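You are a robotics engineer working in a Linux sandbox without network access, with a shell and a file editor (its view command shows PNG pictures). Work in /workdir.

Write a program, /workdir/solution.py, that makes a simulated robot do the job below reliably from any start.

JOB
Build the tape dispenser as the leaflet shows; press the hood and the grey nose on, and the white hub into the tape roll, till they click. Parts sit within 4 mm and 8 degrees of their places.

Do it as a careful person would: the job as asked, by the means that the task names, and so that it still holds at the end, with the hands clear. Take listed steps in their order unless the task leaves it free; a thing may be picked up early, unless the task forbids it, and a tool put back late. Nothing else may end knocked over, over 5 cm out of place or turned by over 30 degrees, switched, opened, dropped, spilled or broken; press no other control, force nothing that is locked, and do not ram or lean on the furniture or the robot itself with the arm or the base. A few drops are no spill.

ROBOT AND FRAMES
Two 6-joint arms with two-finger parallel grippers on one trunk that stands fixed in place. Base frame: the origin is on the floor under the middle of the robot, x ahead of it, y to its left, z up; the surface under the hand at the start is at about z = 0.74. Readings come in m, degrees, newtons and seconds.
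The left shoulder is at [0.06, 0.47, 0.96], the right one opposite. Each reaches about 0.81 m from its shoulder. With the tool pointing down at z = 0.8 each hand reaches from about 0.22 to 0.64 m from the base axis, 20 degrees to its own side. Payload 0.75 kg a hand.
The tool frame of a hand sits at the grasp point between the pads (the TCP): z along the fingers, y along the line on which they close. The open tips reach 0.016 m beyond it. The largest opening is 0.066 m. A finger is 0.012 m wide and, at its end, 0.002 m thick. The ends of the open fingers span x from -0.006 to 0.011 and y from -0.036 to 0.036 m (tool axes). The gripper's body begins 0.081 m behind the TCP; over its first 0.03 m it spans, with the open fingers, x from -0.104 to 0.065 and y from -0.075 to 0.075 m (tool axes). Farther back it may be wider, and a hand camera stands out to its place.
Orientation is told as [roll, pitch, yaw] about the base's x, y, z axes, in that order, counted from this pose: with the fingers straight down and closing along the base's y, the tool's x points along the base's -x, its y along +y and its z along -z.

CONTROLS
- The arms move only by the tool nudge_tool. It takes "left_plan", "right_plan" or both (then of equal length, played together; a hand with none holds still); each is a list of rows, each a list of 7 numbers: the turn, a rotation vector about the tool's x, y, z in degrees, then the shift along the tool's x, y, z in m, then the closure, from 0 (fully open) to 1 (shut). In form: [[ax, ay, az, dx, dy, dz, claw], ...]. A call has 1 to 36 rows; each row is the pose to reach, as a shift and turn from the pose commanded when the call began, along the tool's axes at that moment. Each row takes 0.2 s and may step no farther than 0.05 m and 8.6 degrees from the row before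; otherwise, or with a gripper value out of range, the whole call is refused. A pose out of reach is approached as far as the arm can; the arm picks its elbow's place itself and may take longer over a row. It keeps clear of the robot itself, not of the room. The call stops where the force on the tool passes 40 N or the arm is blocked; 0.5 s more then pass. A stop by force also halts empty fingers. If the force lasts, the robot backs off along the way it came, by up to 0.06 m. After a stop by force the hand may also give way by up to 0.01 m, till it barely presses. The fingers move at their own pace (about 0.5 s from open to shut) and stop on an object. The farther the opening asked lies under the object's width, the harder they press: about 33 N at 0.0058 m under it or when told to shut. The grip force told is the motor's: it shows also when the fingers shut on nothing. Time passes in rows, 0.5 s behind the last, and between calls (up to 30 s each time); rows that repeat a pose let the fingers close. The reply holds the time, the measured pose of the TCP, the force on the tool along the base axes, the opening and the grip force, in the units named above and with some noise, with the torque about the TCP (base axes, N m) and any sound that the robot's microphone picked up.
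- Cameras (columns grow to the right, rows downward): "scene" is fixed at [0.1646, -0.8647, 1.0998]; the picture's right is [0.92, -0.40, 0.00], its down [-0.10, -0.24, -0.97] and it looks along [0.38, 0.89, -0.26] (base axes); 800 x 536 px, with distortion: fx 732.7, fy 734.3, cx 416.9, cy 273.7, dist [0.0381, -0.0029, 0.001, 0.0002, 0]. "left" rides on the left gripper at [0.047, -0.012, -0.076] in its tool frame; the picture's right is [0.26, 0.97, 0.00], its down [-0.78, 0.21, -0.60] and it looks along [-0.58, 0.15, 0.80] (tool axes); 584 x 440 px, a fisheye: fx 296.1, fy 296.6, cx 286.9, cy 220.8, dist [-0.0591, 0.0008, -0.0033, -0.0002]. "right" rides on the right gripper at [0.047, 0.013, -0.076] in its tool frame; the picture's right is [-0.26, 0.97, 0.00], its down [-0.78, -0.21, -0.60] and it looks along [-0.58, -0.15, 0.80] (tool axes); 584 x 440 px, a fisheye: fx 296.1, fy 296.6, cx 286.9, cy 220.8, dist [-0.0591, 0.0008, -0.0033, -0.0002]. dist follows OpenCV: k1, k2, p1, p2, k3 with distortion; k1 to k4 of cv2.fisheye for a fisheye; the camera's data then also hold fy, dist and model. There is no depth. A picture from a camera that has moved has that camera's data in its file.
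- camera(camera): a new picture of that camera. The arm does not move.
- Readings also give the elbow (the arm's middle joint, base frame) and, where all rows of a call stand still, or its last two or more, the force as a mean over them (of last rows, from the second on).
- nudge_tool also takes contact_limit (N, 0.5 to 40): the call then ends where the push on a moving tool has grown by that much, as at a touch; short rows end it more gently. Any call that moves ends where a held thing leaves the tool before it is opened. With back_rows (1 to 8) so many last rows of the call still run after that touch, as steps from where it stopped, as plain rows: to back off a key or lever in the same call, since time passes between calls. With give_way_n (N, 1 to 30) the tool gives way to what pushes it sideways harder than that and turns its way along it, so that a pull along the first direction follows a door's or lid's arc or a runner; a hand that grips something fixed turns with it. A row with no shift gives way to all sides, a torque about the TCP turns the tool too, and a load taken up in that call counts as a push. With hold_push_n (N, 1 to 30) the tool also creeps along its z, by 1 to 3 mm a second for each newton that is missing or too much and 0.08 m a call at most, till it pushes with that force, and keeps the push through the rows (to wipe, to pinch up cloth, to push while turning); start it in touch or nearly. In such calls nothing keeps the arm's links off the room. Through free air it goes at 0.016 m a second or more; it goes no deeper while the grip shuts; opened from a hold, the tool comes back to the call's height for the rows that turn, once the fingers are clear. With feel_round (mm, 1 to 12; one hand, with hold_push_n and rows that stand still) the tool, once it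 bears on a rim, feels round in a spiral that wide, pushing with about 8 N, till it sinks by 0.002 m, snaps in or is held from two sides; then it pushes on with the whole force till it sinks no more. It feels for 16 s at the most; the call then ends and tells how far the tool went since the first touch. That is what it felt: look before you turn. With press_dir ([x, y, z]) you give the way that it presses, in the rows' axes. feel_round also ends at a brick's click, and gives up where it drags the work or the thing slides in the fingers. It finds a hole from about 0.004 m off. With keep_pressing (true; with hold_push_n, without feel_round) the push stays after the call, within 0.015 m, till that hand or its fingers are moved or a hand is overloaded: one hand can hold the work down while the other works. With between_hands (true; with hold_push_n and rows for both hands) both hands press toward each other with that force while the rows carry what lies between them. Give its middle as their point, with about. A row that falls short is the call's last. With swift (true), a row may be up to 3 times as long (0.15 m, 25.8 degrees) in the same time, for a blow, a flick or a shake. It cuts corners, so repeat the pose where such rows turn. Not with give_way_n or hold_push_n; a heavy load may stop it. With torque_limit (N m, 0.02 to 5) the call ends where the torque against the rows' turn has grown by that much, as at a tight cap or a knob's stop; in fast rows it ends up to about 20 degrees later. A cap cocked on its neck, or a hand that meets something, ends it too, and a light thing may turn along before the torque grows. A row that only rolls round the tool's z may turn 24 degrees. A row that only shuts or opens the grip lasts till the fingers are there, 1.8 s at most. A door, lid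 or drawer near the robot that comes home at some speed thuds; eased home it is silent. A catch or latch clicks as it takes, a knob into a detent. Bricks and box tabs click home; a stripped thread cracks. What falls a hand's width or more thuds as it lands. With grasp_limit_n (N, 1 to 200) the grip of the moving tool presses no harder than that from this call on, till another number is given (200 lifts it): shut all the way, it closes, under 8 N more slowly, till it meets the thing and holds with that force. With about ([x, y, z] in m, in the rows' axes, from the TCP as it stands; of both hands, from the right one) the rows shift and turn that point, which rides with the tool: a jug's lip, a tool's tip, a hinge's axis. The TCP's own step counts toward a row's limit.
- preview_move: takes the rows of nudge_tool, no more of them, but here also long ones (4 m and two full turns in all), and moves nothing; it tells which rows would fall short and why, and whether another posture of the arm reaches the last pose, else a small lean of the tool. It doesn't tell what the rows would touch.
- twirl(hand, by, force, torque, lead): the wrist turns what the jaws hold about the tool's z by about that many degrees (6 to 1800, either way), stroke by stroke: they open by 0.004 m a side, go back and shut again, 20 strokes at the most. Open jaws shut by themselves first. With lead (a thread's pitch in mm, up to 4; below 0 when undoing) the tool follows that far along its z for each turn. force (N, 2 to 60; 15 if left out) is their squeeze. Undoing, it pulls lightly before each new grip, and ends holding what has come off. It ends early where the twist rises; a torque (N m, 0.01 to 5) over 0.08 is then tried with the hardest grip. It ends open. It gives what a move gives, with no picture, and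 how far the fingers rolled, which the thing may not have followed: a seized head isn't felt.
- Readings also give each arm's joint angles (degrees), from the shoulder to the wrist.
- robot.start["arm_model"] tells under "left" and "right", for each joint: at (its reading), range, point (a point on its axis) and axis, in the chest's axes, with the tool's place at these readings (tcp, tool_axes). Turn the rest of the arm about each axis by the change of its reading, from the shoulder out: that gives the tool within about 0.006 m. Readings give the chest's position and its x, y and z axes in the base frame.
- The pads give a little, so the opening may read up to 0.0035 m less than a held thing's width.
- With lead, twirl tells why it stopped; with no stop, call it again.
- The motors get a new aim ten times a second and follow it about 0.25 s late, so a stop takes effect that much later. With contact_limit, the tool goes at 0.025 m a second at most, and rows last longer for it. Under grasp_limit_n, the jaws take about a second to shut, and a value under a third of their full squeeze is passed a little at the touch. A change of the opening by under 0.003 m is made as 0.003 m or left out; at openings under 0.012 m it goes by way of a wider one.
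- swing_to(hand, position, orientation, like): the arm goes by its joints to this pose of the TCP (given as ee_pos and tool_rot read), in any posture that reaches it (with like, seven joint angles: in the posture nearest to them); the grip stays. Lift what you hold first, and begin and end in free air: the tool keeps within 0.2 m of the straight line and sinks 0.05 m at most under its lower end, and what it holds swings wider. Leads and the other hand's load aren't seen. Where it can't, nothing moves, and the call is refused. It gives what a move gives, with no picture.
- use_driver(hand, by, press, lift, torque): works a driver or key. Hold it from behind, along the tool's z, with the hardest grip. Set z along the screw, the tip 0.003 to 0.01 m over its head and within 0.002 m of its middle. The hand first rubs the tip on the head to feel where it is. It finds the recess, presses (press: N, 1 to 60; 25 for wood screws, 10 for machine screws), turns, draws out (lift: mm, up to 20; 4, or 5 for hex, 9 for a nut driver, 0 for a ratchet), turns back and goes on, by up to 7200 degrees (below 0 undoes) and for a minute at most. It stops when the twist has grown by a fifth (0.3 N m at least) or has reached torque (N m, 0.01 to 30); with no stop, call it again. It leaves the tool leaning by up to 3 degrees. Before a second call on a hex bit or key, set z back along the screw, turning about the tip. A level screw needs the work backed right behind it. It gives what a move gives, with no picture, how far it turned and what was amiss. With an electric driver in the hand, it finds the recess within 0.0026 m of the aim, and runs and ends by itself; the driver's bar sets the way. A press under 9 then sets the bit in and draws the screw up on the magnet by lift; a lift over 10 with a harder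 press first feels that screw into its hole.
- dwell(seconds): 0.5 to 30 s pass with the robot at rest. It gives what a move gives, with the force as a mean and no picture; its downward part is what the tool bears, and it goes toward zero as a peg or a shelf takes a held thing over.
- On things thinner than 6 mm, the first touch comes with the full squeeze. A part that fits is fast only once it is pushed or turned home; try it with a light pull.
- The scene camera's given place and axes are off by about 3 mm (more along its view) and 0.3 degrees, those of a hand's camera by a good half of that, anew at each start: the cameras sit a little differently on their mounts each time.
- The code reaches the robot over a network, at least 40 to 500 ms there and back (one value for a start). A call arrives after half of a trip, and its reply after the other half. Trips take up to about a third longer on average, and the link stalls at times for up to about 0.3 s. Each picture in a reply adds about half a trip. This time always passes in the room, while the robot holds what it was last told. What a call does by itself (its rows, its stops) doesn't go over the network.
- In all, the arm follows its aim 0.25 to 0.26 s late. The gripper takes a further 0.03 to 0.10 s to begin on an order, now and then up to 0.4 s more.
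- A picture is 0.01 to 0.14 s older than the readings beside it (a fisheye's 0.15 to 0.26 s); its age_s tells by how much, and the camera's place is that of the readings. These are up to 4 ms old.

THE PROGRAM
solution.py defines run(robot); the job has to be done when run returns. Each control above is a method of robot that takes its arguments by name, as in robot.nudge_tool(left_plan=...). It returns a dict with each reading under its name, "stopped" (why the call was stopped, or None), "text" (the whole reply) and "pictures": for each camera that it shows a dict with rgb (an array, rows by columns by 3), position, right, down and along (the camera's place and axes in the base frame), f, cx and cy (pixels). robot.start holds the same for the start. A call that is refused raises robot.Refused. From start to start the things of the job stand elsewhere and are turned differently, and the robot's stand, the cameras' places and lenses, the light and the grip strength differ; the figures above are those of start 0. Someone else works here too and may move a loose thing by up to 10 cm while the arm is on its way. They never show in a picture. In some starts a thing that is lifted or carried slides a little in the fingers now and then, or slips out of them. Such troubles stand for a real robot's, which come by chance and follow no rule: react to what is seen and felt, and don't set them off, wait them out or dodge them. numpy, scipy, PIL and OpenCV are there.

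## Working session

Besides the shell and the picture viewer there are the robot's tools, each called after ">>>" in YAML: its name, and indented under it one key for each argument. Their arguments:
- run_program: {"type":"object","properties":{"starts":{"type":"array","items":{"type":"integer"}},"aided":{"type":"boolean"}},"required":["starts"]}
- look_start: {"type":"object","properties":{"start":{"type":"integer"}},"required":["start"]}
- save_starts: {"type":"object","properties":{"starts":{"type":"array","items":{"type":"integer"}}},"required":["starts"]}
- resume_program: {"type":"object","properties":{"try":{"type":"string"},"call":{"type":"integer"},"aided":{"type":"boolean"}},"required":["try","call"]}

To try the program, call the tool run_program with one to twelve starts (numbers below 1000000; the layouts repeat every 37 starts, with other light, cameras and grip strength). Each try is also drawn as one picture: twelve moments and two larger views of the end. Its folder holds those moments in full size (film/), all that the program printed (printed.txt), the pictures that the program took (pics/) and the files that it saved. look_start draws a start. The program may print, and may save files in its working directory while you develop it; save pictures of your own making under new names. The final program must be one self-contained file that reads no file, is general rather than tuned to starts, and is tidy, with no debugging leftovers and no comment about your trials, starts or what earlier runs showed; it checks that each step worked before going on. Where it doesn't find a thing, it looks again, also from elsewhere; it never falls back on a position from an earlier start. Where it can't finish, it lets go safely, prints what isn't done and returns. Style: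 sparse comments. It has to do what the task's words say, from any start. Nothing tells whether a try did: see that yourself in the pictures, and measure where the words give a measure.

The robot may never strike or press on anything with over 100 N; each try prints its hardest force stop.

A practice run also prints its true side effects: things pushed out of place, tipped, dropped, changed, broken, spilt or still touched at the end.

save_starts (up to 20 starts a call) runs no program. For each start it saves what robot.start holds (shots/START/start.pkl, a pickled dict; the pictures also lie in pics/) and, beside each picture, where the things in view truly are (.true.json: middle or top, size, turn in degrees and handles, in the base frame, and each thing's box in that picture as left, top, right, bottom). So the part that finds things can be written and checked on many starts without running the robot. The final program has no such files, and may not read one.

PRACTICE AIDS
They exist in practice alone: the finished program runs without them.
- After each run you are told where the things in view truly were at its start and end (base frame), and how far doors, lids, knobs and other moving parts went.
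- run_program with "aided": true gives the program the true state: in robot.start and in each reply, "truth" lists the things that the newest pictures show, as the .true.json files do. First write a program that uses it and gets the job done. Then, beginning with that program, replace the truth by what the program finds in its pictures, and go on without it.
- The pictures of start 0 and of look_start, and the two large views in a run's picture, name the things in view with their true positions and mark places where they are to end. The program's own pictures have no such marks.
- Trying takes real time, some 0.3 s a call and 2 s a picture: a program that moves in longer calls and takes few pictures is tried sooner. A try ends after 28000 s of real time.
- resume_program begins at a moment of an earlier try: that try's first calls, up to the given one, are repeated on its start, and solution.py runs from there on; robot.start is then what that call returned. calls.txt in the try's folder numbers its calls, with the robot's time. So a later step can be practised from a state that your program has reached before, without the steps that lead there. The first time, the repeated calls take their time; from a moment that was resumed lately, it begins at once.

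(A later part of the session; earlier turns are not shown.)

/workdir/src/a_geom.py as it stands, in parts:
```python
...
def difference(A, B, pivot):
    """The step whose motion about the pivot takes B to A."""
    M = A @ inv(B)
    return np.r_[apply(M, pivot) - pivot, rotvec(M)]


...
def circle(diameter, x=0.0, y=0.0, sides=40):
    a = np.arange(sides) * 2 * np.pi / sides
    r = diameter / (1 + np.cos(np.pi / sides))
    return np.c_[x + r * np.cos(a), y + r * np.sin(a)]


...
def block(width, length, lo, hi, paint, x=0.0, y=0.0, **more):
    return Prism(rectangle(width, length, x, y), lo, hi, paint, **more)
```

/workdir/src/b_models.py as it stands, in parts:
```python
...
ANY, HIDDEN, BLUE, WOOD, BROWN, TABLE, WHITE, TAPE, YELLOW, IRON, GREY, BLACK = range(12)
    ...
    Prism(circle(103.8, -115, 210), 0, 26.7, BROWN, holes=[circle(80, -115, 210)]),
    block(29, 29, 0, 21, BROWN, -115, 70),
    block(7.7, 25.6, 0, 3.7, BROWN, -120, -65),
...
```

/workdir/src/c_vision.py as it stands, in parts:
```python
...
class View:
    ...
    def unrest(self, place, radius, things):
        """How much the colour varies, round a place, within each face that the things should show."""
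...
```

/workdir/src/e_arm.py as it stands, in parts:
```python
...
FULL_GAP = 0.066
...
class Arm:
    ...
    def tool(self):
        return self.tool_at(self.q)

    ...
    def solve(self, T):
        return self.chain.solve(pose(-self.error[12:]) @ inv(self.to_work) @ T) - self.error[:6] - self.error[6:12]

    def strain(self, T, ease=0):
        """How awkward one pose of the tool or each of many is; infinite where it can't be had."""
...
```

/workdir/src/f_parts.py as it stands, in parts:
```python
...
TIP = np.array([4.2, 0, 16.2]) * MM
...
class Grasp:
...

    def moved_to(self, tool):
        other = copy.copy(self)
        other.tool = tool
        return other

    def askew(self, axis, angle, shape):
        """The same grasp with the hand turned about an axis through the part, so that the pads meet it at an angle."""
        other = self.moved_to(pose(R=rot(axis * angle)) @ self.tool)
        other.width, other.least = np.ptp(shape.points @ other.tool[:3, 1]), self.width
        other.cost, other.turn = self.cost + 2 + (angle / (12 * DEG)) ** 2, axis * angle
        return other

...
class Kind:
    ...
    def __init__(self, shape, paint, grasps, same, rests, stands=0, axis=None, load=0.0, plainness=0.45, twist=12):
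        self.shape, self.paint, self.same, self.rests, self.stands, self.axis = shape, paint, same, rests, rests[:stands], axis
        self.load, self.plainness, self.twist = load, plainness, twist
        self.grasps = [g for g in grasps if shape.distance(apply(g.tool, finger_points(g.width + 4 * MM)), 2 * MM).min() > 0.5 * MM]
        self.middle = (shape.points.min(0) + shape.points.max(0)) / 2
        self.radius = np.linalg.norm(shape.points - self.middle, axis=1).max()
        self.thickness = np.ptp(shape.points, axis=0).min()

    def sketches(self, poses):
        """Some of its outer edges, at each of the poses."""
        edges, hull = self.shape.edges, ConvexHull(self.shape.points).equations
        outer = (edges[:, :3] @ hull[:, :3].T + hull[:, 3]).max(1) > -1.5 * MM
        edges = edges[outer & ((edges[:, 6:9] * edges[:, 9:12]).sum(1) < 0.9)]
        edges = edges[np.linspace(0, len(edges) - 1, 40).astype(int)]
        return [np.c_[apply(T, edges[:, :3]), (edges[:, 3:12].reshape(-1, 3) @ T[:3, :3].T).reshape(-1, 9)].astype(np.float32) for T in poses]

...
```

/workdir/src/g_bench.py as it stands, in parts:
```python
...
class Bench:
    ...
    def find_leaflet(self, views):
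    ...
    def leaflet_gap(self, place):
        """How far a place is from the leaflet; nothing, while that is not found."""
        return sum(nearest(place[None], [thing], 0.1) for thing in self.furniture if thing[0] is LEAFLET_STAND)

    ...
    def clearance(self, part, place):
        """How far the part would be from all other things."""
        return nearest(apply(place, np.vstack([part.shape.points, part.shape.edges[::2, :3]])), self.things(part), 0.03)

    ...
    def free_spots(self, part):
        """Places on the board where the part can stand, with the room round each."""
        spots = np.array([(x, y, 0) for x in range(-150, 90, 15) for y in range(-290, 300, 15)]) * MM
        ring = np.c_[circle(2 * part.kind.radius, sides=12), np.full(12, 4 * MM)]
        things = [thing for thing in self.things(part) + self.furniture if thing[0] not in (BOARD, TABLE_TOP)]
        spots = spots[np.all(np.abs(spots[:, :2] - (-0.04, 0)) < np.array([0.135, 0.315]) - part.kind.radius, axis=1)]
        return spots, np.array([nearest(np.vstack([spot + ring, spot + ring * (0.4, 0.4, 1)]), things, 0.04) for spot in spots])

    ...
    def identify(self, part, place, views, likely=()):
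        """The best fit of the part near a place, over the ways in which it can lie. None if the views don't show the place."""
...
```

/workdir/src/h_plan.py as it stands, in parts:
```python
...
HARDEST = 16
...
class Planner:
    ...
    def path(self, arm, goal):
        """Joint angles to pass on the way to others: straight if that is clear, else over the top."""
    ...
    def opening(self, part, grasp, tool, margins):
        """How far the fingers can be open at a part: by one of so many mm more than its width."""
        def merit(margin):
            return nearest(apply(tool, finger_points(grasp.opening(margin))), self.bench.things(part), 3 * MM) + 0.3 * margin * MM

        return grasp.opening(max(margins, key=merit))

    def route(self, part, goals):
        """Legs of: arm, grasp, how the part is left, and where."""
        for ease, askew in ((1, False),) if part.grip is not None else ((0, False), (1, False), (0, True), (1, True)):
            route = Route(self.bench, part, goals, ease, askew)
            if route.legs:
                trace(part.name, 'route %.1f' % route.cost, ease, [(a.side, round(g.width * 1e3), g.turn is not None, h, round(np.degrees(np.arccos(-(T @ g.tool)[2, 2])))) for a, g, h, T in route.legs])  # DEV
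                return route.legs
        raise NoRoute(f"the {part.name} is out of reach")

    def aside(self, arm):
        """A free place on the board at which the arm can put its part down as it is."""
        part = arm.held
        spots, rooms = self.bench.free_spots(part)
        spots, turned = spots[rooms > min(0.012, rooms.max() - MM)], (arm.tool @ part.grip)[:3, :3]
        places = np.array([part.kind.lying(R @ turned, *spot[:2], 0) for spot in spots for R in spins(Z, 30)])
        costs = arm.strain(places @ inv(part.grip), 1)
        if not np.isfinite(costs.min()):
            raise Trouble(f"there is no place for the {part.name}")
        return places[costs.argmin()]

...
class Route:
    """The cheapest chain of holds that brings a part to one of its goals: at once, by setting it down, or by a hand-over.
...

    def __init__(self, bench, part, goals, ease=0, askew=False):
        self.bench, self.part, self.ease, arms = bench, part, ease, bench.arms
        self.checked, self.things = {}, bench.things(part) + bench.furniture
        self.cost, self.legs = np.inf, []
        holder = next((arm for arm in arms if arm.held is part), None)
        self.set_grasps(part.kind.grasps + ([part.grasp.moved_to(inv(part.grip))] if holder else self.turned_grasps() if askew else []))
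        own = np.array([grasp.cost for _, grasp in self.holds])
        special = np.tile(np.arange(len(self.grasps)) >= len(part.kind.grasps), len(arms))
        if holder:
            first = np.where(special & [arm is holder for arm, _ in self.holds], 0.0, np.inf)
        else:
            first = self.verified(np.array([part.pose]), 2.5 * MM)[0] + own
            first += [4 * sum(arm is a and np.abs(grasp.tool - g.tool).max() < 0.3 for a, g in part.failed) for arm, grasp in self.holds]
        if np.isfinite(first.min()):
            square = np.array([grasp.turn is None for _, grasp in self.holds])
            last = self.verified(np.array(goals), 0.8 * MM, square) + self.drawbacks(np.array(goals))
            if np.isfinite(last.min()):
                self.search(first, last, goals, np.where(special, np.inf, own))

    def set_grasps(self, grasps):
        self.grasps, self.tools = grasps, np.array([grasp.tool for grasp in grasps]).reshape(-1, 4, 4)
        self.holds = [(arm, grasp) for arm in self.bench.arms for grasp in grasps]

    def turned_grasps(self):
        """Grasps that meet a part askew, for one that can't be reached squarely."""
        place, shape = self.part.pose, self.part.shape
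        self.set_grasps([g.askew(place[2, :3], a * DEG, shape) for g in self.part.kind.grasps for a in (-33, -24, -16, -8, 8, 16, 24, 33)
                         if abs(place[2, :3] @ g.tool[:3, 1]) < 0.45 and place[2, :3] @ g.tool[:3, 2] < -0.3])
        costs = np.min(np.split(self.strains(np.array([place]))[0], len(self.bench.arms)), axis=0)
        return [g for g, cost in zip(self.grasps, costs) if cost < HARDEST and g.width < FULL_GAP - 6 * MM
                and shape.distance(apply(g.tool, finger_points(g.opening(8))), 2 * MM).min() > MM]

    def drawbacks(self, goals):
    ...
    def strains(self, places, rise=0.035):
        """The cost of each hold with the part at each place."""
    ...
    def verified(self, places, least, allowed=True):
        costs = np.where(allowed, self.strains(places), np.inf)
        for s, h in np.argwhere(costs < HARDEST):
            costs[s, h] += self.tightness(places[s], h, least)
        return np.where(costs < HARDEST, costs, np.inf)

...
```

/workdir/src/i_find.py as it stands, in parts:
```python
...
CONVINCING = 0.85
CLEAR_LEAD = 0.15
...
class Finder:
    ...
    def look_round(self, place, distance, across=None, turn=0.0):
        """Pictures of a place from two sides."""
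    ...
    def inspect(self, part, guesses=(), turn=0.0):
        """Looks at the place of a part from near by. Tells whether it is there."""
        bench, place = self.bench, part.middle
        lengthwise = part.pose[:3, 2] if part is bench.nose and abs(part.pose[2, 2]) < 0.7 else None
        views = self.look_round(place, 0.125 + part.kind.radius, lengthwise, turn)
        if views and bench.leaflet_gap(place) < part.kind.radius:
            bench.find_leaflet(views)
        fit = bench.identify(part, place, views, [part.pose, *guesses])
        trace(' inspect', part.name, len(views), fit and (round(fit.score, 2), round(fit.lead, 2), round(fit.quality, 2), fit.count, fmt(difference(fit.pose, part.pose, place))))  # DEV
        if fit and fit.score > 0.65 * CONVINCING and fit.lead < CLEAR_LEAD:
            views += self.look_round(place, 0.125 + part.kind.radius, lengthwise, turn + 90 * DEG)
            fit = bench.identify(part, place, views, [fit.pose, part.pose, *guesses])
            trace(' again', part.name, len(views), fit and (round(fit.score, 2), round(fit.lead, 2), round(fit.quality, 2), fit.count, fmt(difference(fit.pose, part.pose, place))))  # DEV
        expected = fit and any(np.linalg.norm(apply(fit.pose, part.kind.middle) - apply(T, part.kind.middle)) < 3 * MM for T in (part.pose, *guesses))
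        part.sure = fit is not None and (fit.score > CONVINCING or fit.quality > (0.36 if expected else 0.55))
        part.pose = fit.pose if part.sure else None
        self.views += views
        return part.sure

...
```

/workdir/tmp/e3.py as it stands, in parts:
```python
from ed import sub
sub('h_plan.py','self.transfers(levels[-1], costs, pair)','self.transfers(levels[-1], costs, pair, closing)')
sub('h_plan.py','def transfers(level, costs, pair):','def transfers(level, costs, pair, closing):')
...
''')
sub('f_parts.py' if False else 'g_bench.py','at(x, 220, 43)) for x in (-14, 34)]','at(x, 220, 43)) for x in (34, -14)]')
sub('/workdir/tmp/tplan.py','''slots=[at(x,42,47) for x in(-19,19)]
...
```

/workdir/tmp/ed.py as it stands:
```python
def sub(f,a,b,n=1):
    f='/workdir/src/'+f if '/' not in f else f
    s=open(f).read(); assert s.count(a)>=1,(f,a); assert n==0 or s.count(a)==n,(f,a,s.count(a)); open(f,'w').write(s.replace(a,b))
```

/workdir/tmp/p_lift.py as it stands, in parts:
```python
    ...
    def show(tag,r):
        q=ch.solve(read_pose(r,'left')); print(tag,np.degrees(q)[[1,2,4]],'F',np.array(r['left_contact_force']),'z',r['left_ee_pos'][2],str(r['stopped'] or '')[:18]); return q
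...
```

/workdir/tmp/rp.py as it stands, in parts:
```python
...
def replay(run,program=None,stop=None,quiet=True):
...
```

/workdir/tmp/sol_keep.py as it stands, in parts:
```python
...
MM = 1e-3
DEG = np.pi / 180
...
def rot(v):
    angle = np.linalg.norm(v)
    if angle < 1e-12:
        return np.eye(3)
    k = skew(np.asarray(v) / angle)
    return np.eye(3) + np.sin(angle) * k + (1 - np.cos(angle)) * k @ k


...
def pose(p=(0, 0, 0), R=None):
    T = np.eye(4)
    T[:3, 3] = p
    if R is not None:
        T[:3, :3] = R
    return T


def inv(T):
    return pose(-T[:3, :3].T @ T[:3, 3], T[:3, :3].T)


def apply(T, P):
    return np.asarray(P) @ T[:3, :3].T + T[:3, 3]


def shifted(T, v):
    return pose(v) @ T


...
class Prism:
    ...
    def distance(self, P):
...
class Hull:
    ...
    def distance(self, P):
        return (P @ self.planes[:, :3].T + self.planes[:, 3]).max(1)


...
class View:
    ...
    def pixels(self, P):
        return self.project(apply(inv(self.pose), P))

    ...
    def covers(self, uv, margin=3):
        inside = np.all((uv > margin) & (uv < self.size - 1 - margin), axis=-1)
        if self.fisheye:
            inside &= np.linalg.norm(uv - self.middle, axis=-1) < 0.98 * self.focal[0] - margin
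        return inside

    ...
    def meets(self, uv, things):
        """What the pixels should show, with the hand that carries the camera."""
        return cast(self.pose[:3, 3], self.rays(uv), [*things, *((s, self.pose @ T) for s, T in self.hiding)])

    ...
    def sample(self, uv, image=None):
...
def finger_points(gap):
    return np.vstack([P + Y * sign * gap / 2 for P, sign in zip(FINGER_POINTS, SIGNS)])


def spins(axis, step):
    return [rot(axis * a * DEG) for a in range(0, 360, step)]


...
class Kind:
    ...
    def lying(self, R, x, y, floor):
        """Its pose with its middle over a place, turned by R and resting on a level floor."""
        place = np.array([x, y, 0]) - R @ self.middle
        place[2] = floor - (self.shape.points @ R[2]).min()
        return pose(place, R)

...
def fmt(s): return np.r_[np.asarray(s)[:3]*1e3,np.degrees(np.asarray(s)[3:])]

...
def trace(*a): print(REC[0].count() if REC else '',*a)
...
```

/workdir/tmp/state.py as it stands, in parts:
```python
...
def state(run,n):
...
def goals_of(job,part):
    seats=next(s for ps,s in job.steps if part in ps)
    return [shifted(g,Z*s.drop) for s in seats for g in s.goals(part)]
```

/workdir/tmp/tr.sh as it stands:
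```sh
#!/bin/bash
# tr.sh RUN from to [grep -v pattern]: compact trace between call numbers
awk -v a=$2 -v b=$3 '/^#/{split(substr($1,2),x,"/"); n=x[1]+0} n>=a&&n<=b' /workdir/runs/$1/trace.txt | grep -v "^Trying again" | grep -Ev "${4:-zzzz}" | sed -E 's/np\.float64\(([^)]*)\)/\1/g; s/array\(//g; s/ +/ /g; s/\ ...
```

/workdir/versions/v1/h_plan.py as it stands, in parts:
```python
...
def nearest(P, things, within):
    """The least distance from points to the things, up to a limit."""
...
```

```bash
cd /workdir/tmp && python3 - <<'EOF'
from ed import sub
sub('h_plan.py','''        spots, turned = spots[rooms > min(0.012, rooms.max() - MM)], (arm.tool @ part.grip)[:3, :3]
        places = np.array([part.kind.lying(R @ turned, *spot[:2], 0) for spot in spots for R in spins(Z, 30)])
        costs = arm.strain(places @ inv(part.grip), 1)
''','''        turns = [R @ (arm.tool @ part.grip)[:3, :3] for R in spins(Z, 30)]
        places = np.array([part.kind.lying(R, *spot[:2], 0) for spot in spots for R in turns])
        costs = arm.strain(places @ inv(part.grip), 1) + np.repeat(np.exp((0.012 - rooms) / (3 * MM)), len(turns))
''')
EOF
cat > e1.py <<'EOF'
from state import *
job=state('021_start8',1181); b=job.bench; arm=b.arms[0]
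t=time.time(); pl=job.planner.aside(arm); print(pl.round(3),time.time()-t, b.clearance(arm.held,shifted(pl,Z*0.005)))
print(len(job.planner.path(arm,arm.solve(shifted(pl,Z*0.02)@inv(arm.held.grip)))))
spots,rooms=b.free_spots(arm.held); k=np.linalg.norm(spots[:,:2]-pl[:2,3],axis=1).argmin(); print(spots[k],rooms[k])
EOF
python3 e1.py
cat > e2.py <<'EOF'
from state import *
for run,n,name in (('021_start8',220,'roller'),('021_start12',284,'nose')):
    job=state(run,n); b=job.bench; p=getattr(b,name)
    for ease in (0,1):
        r=Route(b,p,goals_of(job,p),ease)
        first=r.verified(np.array([p.pose]),2.5*MM)[0]; st=r.strains(np.array([p.pose]))[0]
        rooms=[nearest(apply(p.pose@g.tool,np.vstack([finger_points(g.opening(9)),finger_points(g.width)[::2]])),r.things,0.008) for (a,g),s in zip(r.holds,st) if s<HARDEST]
        print(name,len(p.kind.grasps),ease,'reachable',(st<HARDEST).sum(),'clear',np.isfinite(first).sum(),'best rooms',np.sort(rooms)[-5:]*1e3,r.cost)
EOF
python3 e2.py
```

```text
[[ 0.89 -0.41  0.21 -0.1 ]
 [-0.46 -0.78  0.43 -0.01]
 [-0.01 -0.47 -0.88  0.03]
 [ 0.    0.    0.    1.  ]] 0.22891449928283691 0.005000000000000001
3
[-0.1  -0.01  0.  ] 0.010368123552769153
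roller 792 0 reachable 189 clear 0 best rooms [-1.71 -1.67 -1.55 -1.39 -1.21] inf
roller 792 1 reachable 196 clear 0 best rooms [-1.71 -1.67 -1.55 -1.39 -1.21] inf
nose 432 0 reachable 114 clear 0 best rooms [-1.16 -1.13 -1.13 -1.1  -1.06] inf
nose 432 1 reachable 114 clear 0 best rooms [-1.16 -1.13 -1.13 -1.1  -1.06] inf
```

```bash
cd /workdir/tmp && python3 - <<'EOF'
from ed import sub
sub('f_parts.py','''    def moved_to(self, tool):
        other = copy.copy(self)
        other.tool = tool
        return other
''','''    def moved_to(self, tool, more=0.0):
        other = copy.copy(self)
        other.tool, other.cost = tool, self.cost + more
        return other
''')
sub('f_parts.py','''        other = self.moved_to(pose(R=rot(axis * angle)) @ self.tool)
        other.width, other.least = np.ptp(shape.points @ other.tool[:3, 1]), self.width
        other.cost, other.turn = self.cost + 2 + (angle / (12 * DEG)) ** 2, axis * angle
''','''        other = self.moved_to(pose(R=rot(axis * angle)) @ self.tool, 2 + (angle / (12 * DEG)) ** 2)
        other.width, other.least, other.turn = np.ptp(shape.points @ other.tool[:3, 1]), self.width, axis * angle
''')
sub('f_parts.py','''        self.thickness = np.ptp(shape.points, axis=0).min()

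''','''        self.thickness, self.hull = np.ptp(shape.points, axis=0).min(), ConvexHull(shape.points).equations

    def inset(self, P):
        """How far points lie within its hull."""
        return -(P @ self.hull[:, :3].T + self.hull[:, 3]).max(-1)

''')
sub('f_parts.py','''        edges, hull = self.shape.edges, ConvexHull(self.shape.points).equations
        outer = (edges[:, :3] @ hull[:, :3].T + hull[:, 3]).max(1) > -1.5 * MM
        edges = edges[outer & ((edges[:, 6:9] * edges[:, 9:12]).sum(1) < 0.9)]
''','''        edges = self.shape.edges
        edges = edges[(self.inset(edges[:, :3]) < 1.5 * MM) & ((edges[:, 6:9] * edges[:, 9:12]).sum(1) < 0.9)]
''')
sub('h_plan.py','''    def turned_grasps(self):
        """Grasps that meet a part askew, for one that can't be reached squarely."""
        place, shape = self.part.pose, self.part.shape
        self.set_grasps([g.askew(place[2, :3], a * DEG, shape) for g in self.part.kind.grasps for a in (-33, -24, -16, -8, 8, 16, 24, 33)
                         if abs(place[2, :3] @ g.tool[:3, 1]) < 0.45 and place[2, :3] @ g.tool[:3, 2] < -0.3])
        costs = np.min(np.split(self.strains(np.array([place]))[0], len(self.bench.arms)), axis=0)
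        return [g for g, cost in zip(self.grasps, costs) if cost < HARDEST and g.width < FULL_GAP - 6 * MM
                and shape.distance(apply(g.tool, finger_points(g.opening(8))), 2 * MM).min() > MM]
''','''    def makeshift_grasps(self):
        """Grasps that meet a part askew or off its middle, for one that can't be reached squarely."""
        place, kind = self.part.pose, self.part.kind
        usual = [g for g in kind.grasps if abs(place[2, :3] @ g.tool[:3, 1]) < 0.45 and place[2, :3] @ g.tool[:3, 2] < -0.3]
        turned = [g.askew(place[2, :3], a * DEG, kind.shape) for g in usual for a in (-33, -24, -16, -8, 8, 16, 24, 33)]
        aside = [g.moved_to(g.tool @ pose(X * d * MM), 1 + abs(d) / 3) for g in usual for d in (-8, -5.5, -3, 3, 5.5, 8)]
        self.set_grasps(turned + [g for g in aside if kind.inset(apply(g.tool, TIP - 4 * MM * Z)) > 2 * MM])
        costs = np.min(np.split(self.strains(np.array([place]))[0], len(self.bench.arms)), axis=0)
        return [g for g, cost in zip(self.grasps, costs) if cost < HARDEST and g.width < FULL_GAP - 6 * MM
                and kind.shape.distance(apply(g.tool, finger_points(g.opening(8))), 2 * MM).min() > MM]
''')
sub('h_plan.py','self.turned_grasps() if askew else []','self.makeshift_grasps() if makeshift else []')
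sub('h_plan.py','ease=0, askew=False','ease=0, makeshift=False')
sub('h_plan.py','for ease, askew in','for ease, makeshift in')
sub('h_plan.py','goals, ease, askew)','goals, ease, makeshift)')
EOF
cat > e2.py <<'EOF'
from state import *
for run,n,name in (('021_start8',220,'roller'),('021_start12',284,'nose')):
    job=state(run,n); b=job.bench; p=getattr(b,name)
    for ease in (0,1):
        t=time.time(); r=Route(b,p,goals_of(job,p),ease,True); t=time.time()-t
        first=r.verified(np.array([p.pose]),2.5*MM)[0]; st=r.strains(np.array([p.pose]))[0]
        rooms=[nearest(apply(p.pose@g.tool,np.vstack([finger_points(g.opening(9)),finger_points(g.width)[::2]])),r.things,0.008) for (a,g),s in zip(r.holds,st) if s<HARDEST]
        print(name,len(r.grasps),ease,'reachable',(st<HARDEST).sum(),'clear',np.isfinite(first).sum(),'best rooms',np.sort(rooms)[-5:]*1e3,r.cost,round(t,1),[(a.side,h,g.turn,apply(g.tool,TIP)*1e3) for a,g,h,T in r.legs])
EOF
python3 e2.py
```

```text
roller 1241 0 reachable 644 clear 0 best rooms [-1.09 -1.07 -1.05 -0.79 -0.59] inf 1.1 []
roller 1341 1 reachable 752 clear 0 best rooms [-1.07 -1.05 -0.92 -0.79 -0.59] inf 1.2 []
nose 1416 0 reachable 1344 clear 3 best rooms [2.05 2.09 2.68 2.91 3.3 ] 13.722798035102972 10.1 [('right', 'board', None, array([ 0.  , -3.85, -5.44])), ('right', 'seat', None, array([ 0.  , -2.17,  0.75]))]
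nose 1449 1 reachable 1389 clear 9 best rooms [2.09 2.68 2.91 3.3  3.45] 11.175765710365935 7.7 [('right', 'board', None, array([ 0.  , -3.85, -5.44])), ('right', 'seat', None, array([ 0.  , -1.61,  0.08]))]
```

```bash
cd /workdir && grep -n "INJECTED" runs/021_start13/trace.txt | cut -c1-110; n=$(grep "INJECTED hub" runs/021_start13/trace.txt | head -1 | sed -E 's/#([0-9]+).*/\1/'); tmp/tr.sh 021_start13 $((n-12)) $((n+95)) "survey|candidates" | head -70
```

```text
22:#43/p15 INJECTED weight [94. 38. 94.]
192:#383/p119 INJECTED hub [-113.   70.   71.]
#371 confirm 0.8 330 [-0.02 -0.02 0.11 0.07 -0.28 0. ] loc 0.65
#374 at grasp [-1.17 2.48 0.17 -0.11 -0.37 -0.28]
#378 at grasp [-1.23 -1.87 0.55 0.24 0.07 0.08]
#380 grip 0.63 305 [ 2.08 0.02 0.07 -0.02 0.14 0.15] loc 0.63 gap 0.0046
#382 grip 0.58 304 [-0.01 -0.01 -0.1 0.06 0.14 -0.01] loc 0.62 gap 0.0046
#382 hub route 7.2 1 [('right', 6, False, 'air', 91), ('left', 6, False, 'seat', 12)]
#383 INJECTED hub [-113. 70. 71.]
#384 TROUBLE the right arm was stopped on its way
The hub has fallen.
#390 inspect hub 2 (0.67, 0.04, 0.33, 548, [-22.96, -5.46, -11.48, 12.78, -50.97, 7.82]))
#394 again hub 4 (0.56, 0.1, 0.51, 1219, [-19.53, -5.55, -17.33, 9.28, -45.14, 7.08]))
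#401 inspect hub 2 (0.59, 0.08, 0.29, 986, [ -7.84, -1.05, 12.81, 32.52, -162.45, -1.79]))
#405 again hub 4 (0.58, 0.01, 0.22, 2183, [ -7.74, -1.27, 12.65, 33.59, -161.82, -3.29]))
#413 inspect hub 1 (1.2, 0.37, 0.63, 490, [ -1.2 , -0.74, 0.6 , 71.92, 17.77, -102.04]))
#413 hub route 0.8 0 [('left', 6, False, 'seat', 0)]
#417 confirm 0.28 398 [ 0.68 -0.81 -0.42 2.01 1.03 1.79] loc 0.5
#417 TROUBLE the hub is not where it was
#423 inspect hub 1 (1.29, 0.21, 0.74, 245, [ 9.41, 3.54, -13.92, 51.27, -142.9 , -30.26]))
#423 hub route 8.5 0 [('right', 6, False, 'air', 75), ('left', 6, False, 'seat', 24)]
#427 confirm 0.18 222 [-1.05 -1.11 1.56 1.43 -1.17 -0.36] loc 0.48
#427 TROUBLE the hub is not where it was
#432 inspect hub 1 (1.12, 0.36, 0.67, 522, [ -8.73, -3.56, 13.55, 16.18, 138.15, 56.11]))
#432 hub route 0.8 0 [('left', 6, False, 'seat', 0)]
#436 confirm 0.29 409 [ 1.8 -2.41 0.13 1.95 -0.53 1.29] loc 0.5
#436 TROUBLE the hub is not where it was
#442 inspect hub 1 (1.14, 0.13, 0.55, 492, [ 0.57, -1.92, -0.79, 8.4 , 2.79, 6.83]))
#446 again hub 2 (0.85, 0.09, 0.3, 1039, [ 1.11, -0.14, -1.71, 3.24, 1.19, 2.97]))
#451 inspect hub 1 (1.18, 0.39, 0.63, 500, [ 0.24, -2.29, 3.68, 6.57, 11.85, 7.51]))
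#451 hub route 0.8 0 [('left', 6, False, 'seat', 0)]
#456 confirm 0.51 487 [-0.16 -1.06 -0.25 3.8 -0.96 2.61] loc 0.48
#459 at grasp [-0.87 0.25 0.23 -0.14 0. 0.36]
#460 TROUBLE the fingers missed the hub
#468 inspect hub 1 (1.19, 0.18, 0.58, 495, [ 1.35, -1.92, -1.12, -19.55, -12.03, 37.54]))
#468 hub route 1.0 0 [('left', 6, False, 'seat', 12)]
#472 confirm 0.47 502 [ 1.26 0.42 -1.55 0.98 0.96 1.18] loc 0.52
#475 at grasp [ 0.1 -0.03 0.32 0.09 -0.08 -0.16]
#476 TROUBLE the fingers missed the hub
```

```bash
cd /workdir/tmp && time python3 rp.py 021_start13 388 390 417 459 2>&1 | tail -5
```

```text
real	4m21.900s
user	4m20.782s
sys	0m0.994s
```

View /workdir/tmp/o.png

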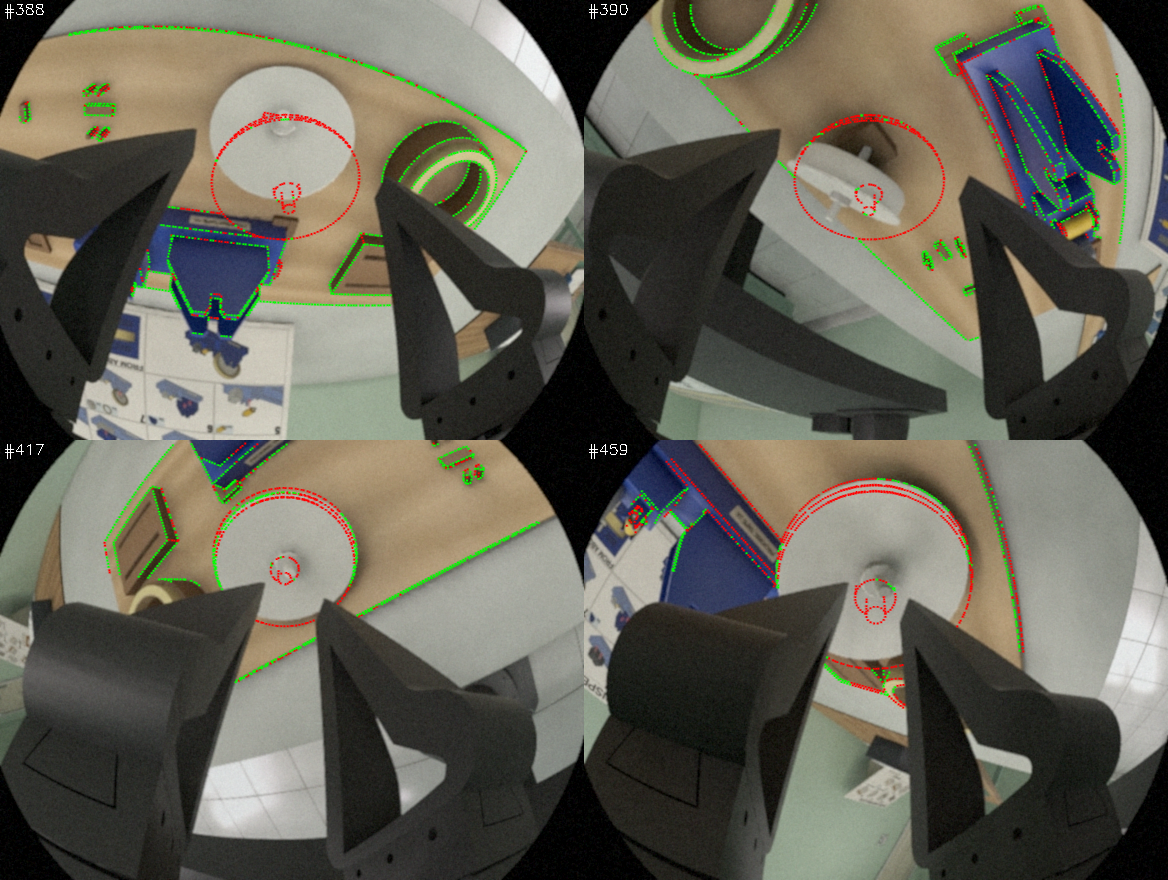

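```bash
cd /workdir && grep -h " inspect " runs/02[01]_*/trace.txt runs/019_*/trace.txt | sed -E 's/^#[^ ]+ +inspect (.*) ([0-9]) (\(|None).*/\1 \2/' | sort | uniq -c; cd tmp; cat > e3.py <<'EOF'
from rp import *
G,L=replay('021_start13',stop=395); b=G['bench']
V=[l.view for l in L if l.n>386 and l.view.located]; print([ (l.n,l.view.located) for l in L if l.n>386])
hub=b.hub; place=np.array([-136,64,35])*MM
fit=b.identify(hub,place,V); print(fit.score,fit.quality,fit.pose.round(3),b.clearance(hub,fit.pose))
things=b.things(hub)+b.furniture
for v in V: print(v.unrest(place,1.25*hub.kind.radius,things),v.unrest(place,1.25*hub.kind.radius,[(hub.shape,fit.pose)]+things))
ims=[show(v,[(hub.shape,fit.pose)],things,scale=1) for v in V]
cv2.imwrite('o.png',np.vstack([np.hstack(ims[:2]),np.hstack(ims[2:4])]))
EOF
python3 e3.py; grep -n "def unrest" -A22 ../src/c_vision.py; grep -n "def strangeness" -A22 ../src/c_vision.py
```

```text
      1 hood 1
     39 hood 2
      4 hub 0
     16 hub 1
     26 hub 2
      1 hub with the roll 0
      2 hub with the roll 2
     55 nose 2
     32 roller 2
     32 side plate 2
     31 tape roll 2
      2 weight 1
     99 weight 2
[(388, True), (390, True), (392, True), (394, True)]
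0.6210941713923974 0.5142649188270302 [[ 0.69 -0.21 -0.69 -0.13]
 [ 0.09  0.97 -0.21  0.07]
 [ 0.72  0.08  0.69  0.03]
 [ 0.    0.    0.    1.  ]] -0.010467998085575084
0.36438900961236226 0.13271673748522453
0.40176036930561493 0.2453928458202072
0.42884076256241904 0.1434207463398344
0.44476094986530484 0.18318730921899093
125:    def unrest(self, place, radius, things):
126-        """How much the colour varies, round a place, within each face that the things should show."""
127-        grid = np.mgrid[-1:1:36j, -1:1:36j].reshape(2, -1).T
128-        uv = self.pixels(place) + grid[np.hypot(*grid.T) < 1] * radius * self.focal[0] / np.linalg.norm(place - self.pose[:3, 3])
129-        uv = uv[self.covers(uv)]
130-        _, normal, paint, _ = self.meets(uv, things)
131-        face = np.unique(np.c_[paint, np.rint(1.5 * normal)].astype(int), axis=0, return_inverse=True)[1].ravel()
132-        tint = tints(self.sample(uv)) / (0.15, 0.1, 0.06)
133-        usual = np.array([np.median(tint[face == k], 0) for k in range(face.max() + 1)])
134-        off = ((tint - usual[face]) ** 2).sum(1)
135-        return (off / (1 + off))[paint > HIDDEN].sum() / len(grid)
136-
137-    def sample(self, uv, image=None):
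138-        image = self.rgb if image is None else image
139-        flat = uv.reshape(-1, 2).astype(np.float32)
140-        padded = np.zeros((len(flat) // 1024 * 1024 + 1024, 2), np.float32)
141-        padded[:len(flat)] = flat
142-        out = cv2.remap(image, padded.reshape(-1, 1024, 2), None, cv2.INTER_LINEAR, borderMode=cv2.BORDER_REPLICATE)
143-        return out.reshape(len(padded), -1)[:len(flat)].reshape(uv.shape[:-1] + image.shape[2:])
144-
145-
146-def cast(origin, rays, things):
147-    """Depth, normal, paint and index of what each ray meets first among (shape, pose) pairs."""
81:    def strangeness(self, things):
82-        """Maps, a third in size: how far off the things should show, how unlike them the picture looks, and its tint."""
83-        uv = np.mgrid[1:self.size[1]:3, 1:self.size[0]:3][::-1].transpose(1, 2, 0).astype(float)
84-        depth, paint, inside = np.zeros(uv.shape[:2], np.float32), np.zeros(uv.shape[:2], np.uint8), self.covers(uv, 8)
85-        depth[inside], _, paint[inside], _ = self.meets(uv[inside], things)
86-        tint = (tints(self.sample(uv, cv2.blur(self.rgb, (3, 3)))) - self.balance).astype(np.float32)
87-        odd = 1 - looks_like(tint, paint)
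88-        for each in {BLUE, BROWN} & set(np.unique(paint)):
89-            off = (((tint - np.median(tint[paint == each], 0)) / (1, 0.35, 0.15)) ** 2).sum(-1)
90-            odd = np.maximum(odd, (paint == each) * off / (1 + off))
91-        odd = cv2.erode(odd.astype(np.float32), np.ones((2, 2)))
92-        for ground in (WOOD, TABLE):
93-            bare = paint == ground
94-            weight = (bare * looks_like(tint, ground) ** 2).astype(np.float32)
95-            for _ in range(3):
96-                usual = cv2.GaussianBlur(tint * weight[..., None], (0, 0), 12) / (cv2.GaussianBlur(weight, (0, 0), 12)[..., None] + 1e-9)
97-                off = (((tint - usual) / np.float32([0.25, 0.12, 0.1])) ** 2).sum(-1)
98-                weight = bare / (1 + off) ** 2
99-            odd[bare] = (off / (1 + off))[bare]
100-        return cv2.erode(depth * (paint > HIDDEN), np.ones((2, 2))), odd, tint
101-
102-    def edge_field(self, paint, blur):
103-        """A map of the edges beside a paint: how plain they are, times the cosine and sine of twice their angle."""
```

View /workdir/tmp/o.png

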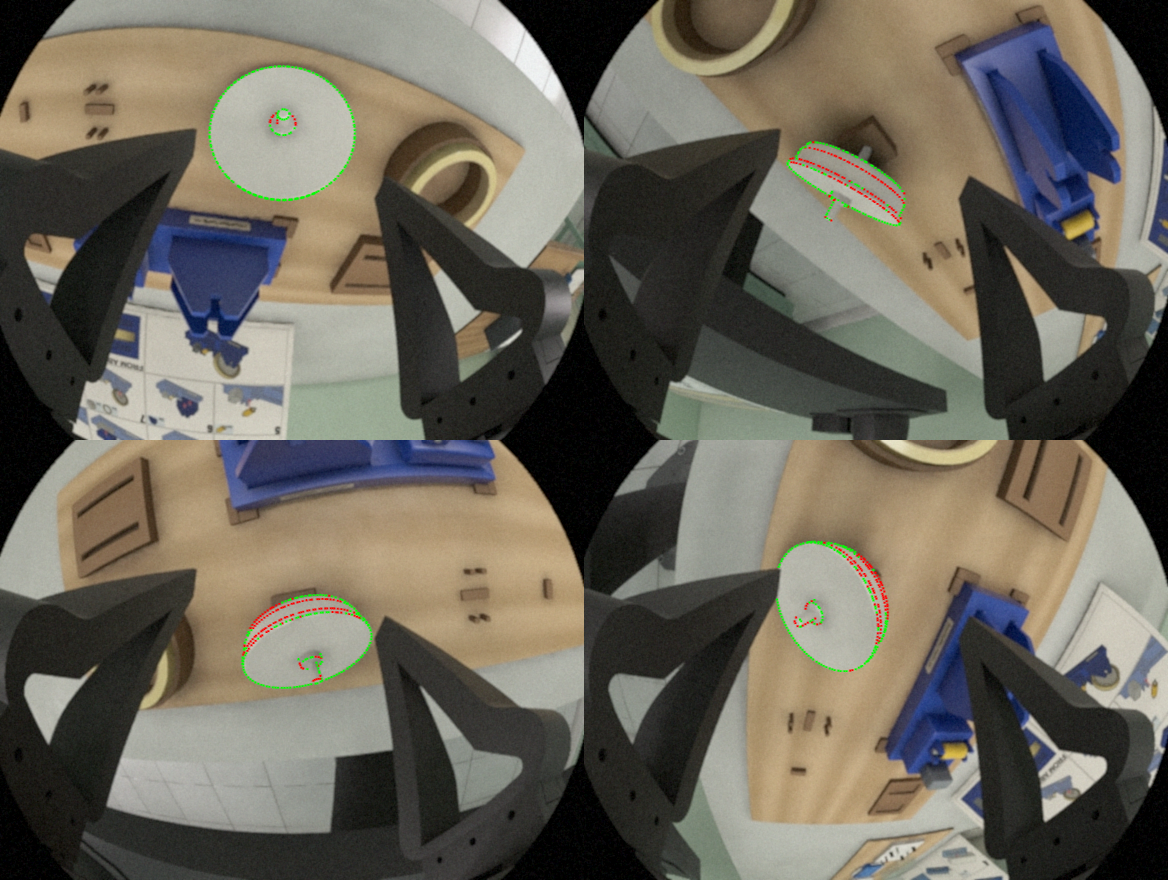

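```bash
cd /workdir/tmp; cat > e4.py <<'EOF'
from rp import *
import sys
run=sys.argv[1]
G,L=replay(run); 
c=np.array([-115,70,21])*MM
V=[l for l in L if l.view.located and l.view.covers(l.view.pixels(c),30) and not any(s is G['HUB'] and np.linalg.norm(T[:3,3]-c)<0.03 for s,T in l.things) and l.view.meets(l.view.pixels(c[None]),l.things+l.others)[2][0]==BROWN]
V=sorted(V,key=lambda l:np.linalg.norm(l.view.pose[:3,3]-c)/ (l.view.pose[2,3]-0.02)**0.5)[:6]
ims=[]
for l in V:
    g=np.mgrid[-25:25:400j,-25:25:400j].transpose(1,2,0); P=np.concatenate([g*MM+c[:2],np.full((400,400,1),c[2])],2)
    im=l.view.sample(l.view.pixels(P.reshape(-1,3)).reshape(400,400,2))[...,::-1]; im=np.clip(im.astype(float)*2.0,0,255).astype(np.uint8).copy()
    for k in range(0,401,40): im[k:k+1,::8]=255; im[::8,k:k+1]=255
    ims.append(im); print(l.n,(l.view.pose[:3,3]-c)*1e3)
ims+=[ims[0]*0]*(6-len(ims))
cv2.imwrite('o.png',np.vstack([np.hstack(ims[:3]),np.hstack(ims[3:])]))
EOF
time python3 e4.py 020_start219
```

```text
331 [ 10.48  -9.72 221.34]
272 [ 19.14 147.29 138.74]
270 [ 18.11 147.59 138.16]
276 [ 19.88 147.57 139.25]
274 [ 20.19 147.71 138.8 ]
287 [ 17.34 147.97 162.21]
real	1m20.717s
user	1m19.649s
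sys	0m0.571s
```

View /workdir/tmp/o.png

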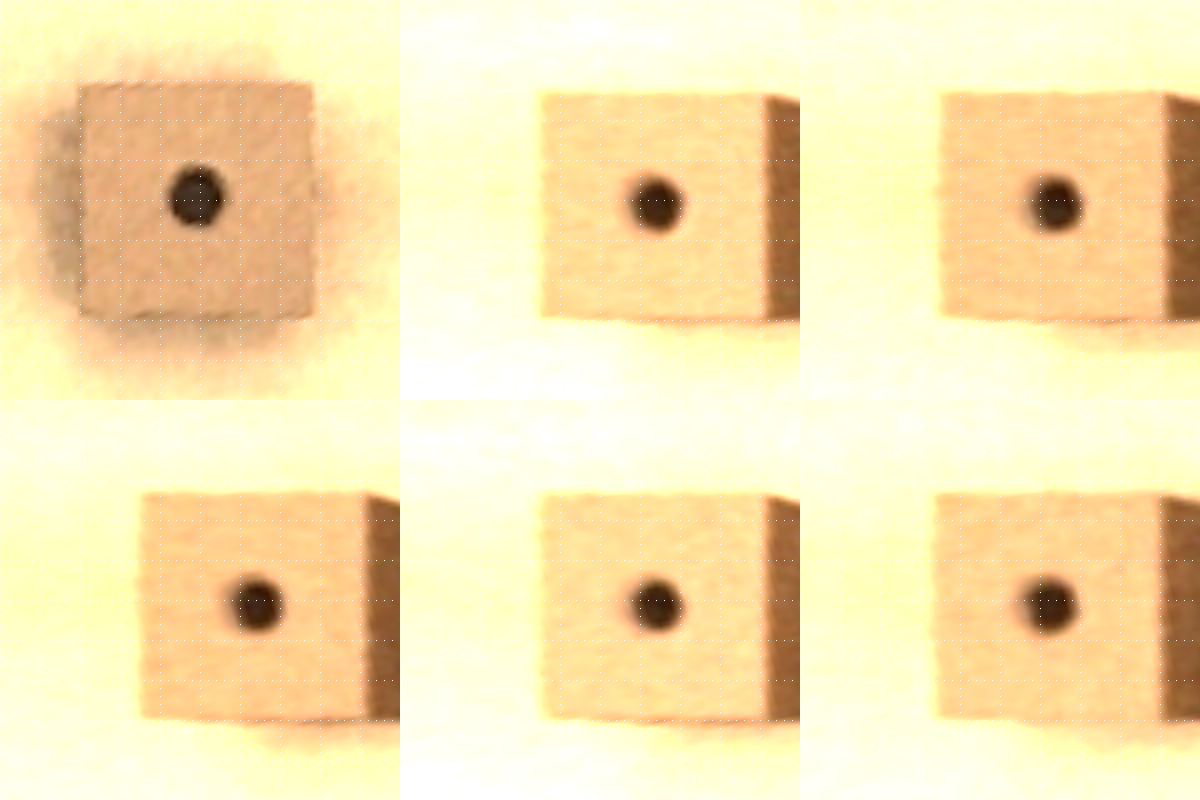

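```bash
cd /workdir/tmp; grep -n "def circle" -A4 ../src/a_geom.py; python3 - <<'EOF'
from ed import sub
sub('b_models.py','block(29, 29, 0, 21, BROWN, -115, 70),','block(29.6, 29.6, 0, 14.4, BROWN, -115, 70, holes=[circle(7.4, -115, 70, sides=12)]),')
s=open('../src/i_find.py').read()
a=s.index("        views = self.look_round(place, 0.125 + part.kind.radius, lengthwise, turn)\n"); b=s.index("        expected = fit and")
s=s[:a]+'''        views, likely = [], [part.pose, *guesses]
        for more in (0, 90 * DEG):
            views += self.look_round(place, 0.125 + part.kind.radius, lengthwise, turn + more)
            if views and bench.leaflet_gap(place) < part.kind.radius:
                bench.find_leaflet(views)
            fit = bench.identify(part, place, views, likely)
            trace(' inspect', part.name, len(views), fit and (round(fit.score, 2), round(fit.lead, 2), round(fit.quality, 2), fit.count, fmt(difference(fit.pose, part.pose, place))))  # DEV
            if len(views) > 1 and (not fit or fit.score < 0.65 * CONVINCING or fit.lead > CLEAR_LEAD):
                break
            likely += [fit.pose] if fit else []
'''+s[b:]
open('../src/i_find.py','w').write(s)
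EOF
grep -h -B3 " inspect hub [01]" ../runs/02[01]_*/trace.txt ../runs/019_*/trace.txt | grep " inspect hub [01]" | cut -c1-70 | head -30; grep -c " inspect hub [01]" ../runs/02[01]_*/trace.txt ../runs/019_*/trace.txt | grep -v ":0"
```

```text
222:def circle(diameter, x=0.0, y=0.0, sides=40):
223-    a = np.arange(sides) * 2 * np.pi / sides
224-    r = diameter / (1 + np.cos(np.pi / sides))
225-    return np.c_[x + r * np.cos(a), y + r * np.sin(a)]
226-
#571/p215  inspect hub 1 (np.float64(0.77), np.float64(0.18), 0.4, 524
#413/p131  inspect hub 1 (np.float64(1.2), np.float64(0.37), 0.63, 490
#423/p134  inspect hub 1 (np.float64(1.29), np.float64(0.21), 0.74, 24
#432/p137  inspect hub 1 (np.float64(1.12), np.float64(0.36), 0.67, 52
#442/p140  inspect hub 1 (np.float64(1.14), np.float64(0.13), 0.55, 49
#451/p145  inspect hub 1 (np.float64(1.18), np.float64(0.39), 0.63, 50
#468/p149  inspect hub 1 (np.float64(1.19), np.float64(0.18), 0.58, 49
#482/p153  inspect hub 1 (np.float64(1.15), np.float64(0.36), 0.62, 50
#492/p156  inspect hub 1 (np.float64(1.14), np.float64(0.13), 0.55, 50
#504/p161  inspect hub 1 (np.float64(1.3), np.float64(0.21), 0.77, 229
#513/p164  inspect hub 1 (np.float64(1.11), np.float64(0.36), 0.66, 52
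#528/p168  inspect hub 1 (np.float64(1.16), np.float64(0.3), 0.64, 501
#545/p172  inspect hub 1 (np.float64(1.21), np.float64(0.29), 0.6, 503
#566/p177  inspect hub 1 (np.float64(1.11), np.float64(0.06), 0.54, 49
#315/p102  inspect hub 1 (np.float64(1.19), np.float64(0.5), 0.7, 323,
#784/p301  inspect hub 0 None
#795/p305  inspect hub 0 None
#803/p308  inspect hub 0 None
#567/p194  inspect hub 1 (np.float64(0.72), np.float64(0.04), 0.34, 55
#693/p247  inspect hub 0 None
../runs/021_start11/trace.txt:1
../runs/021_start13/trace.txt:13
../runs/021_start2/trace.txt:4
../runs/021_start7/trace.txt:2
```

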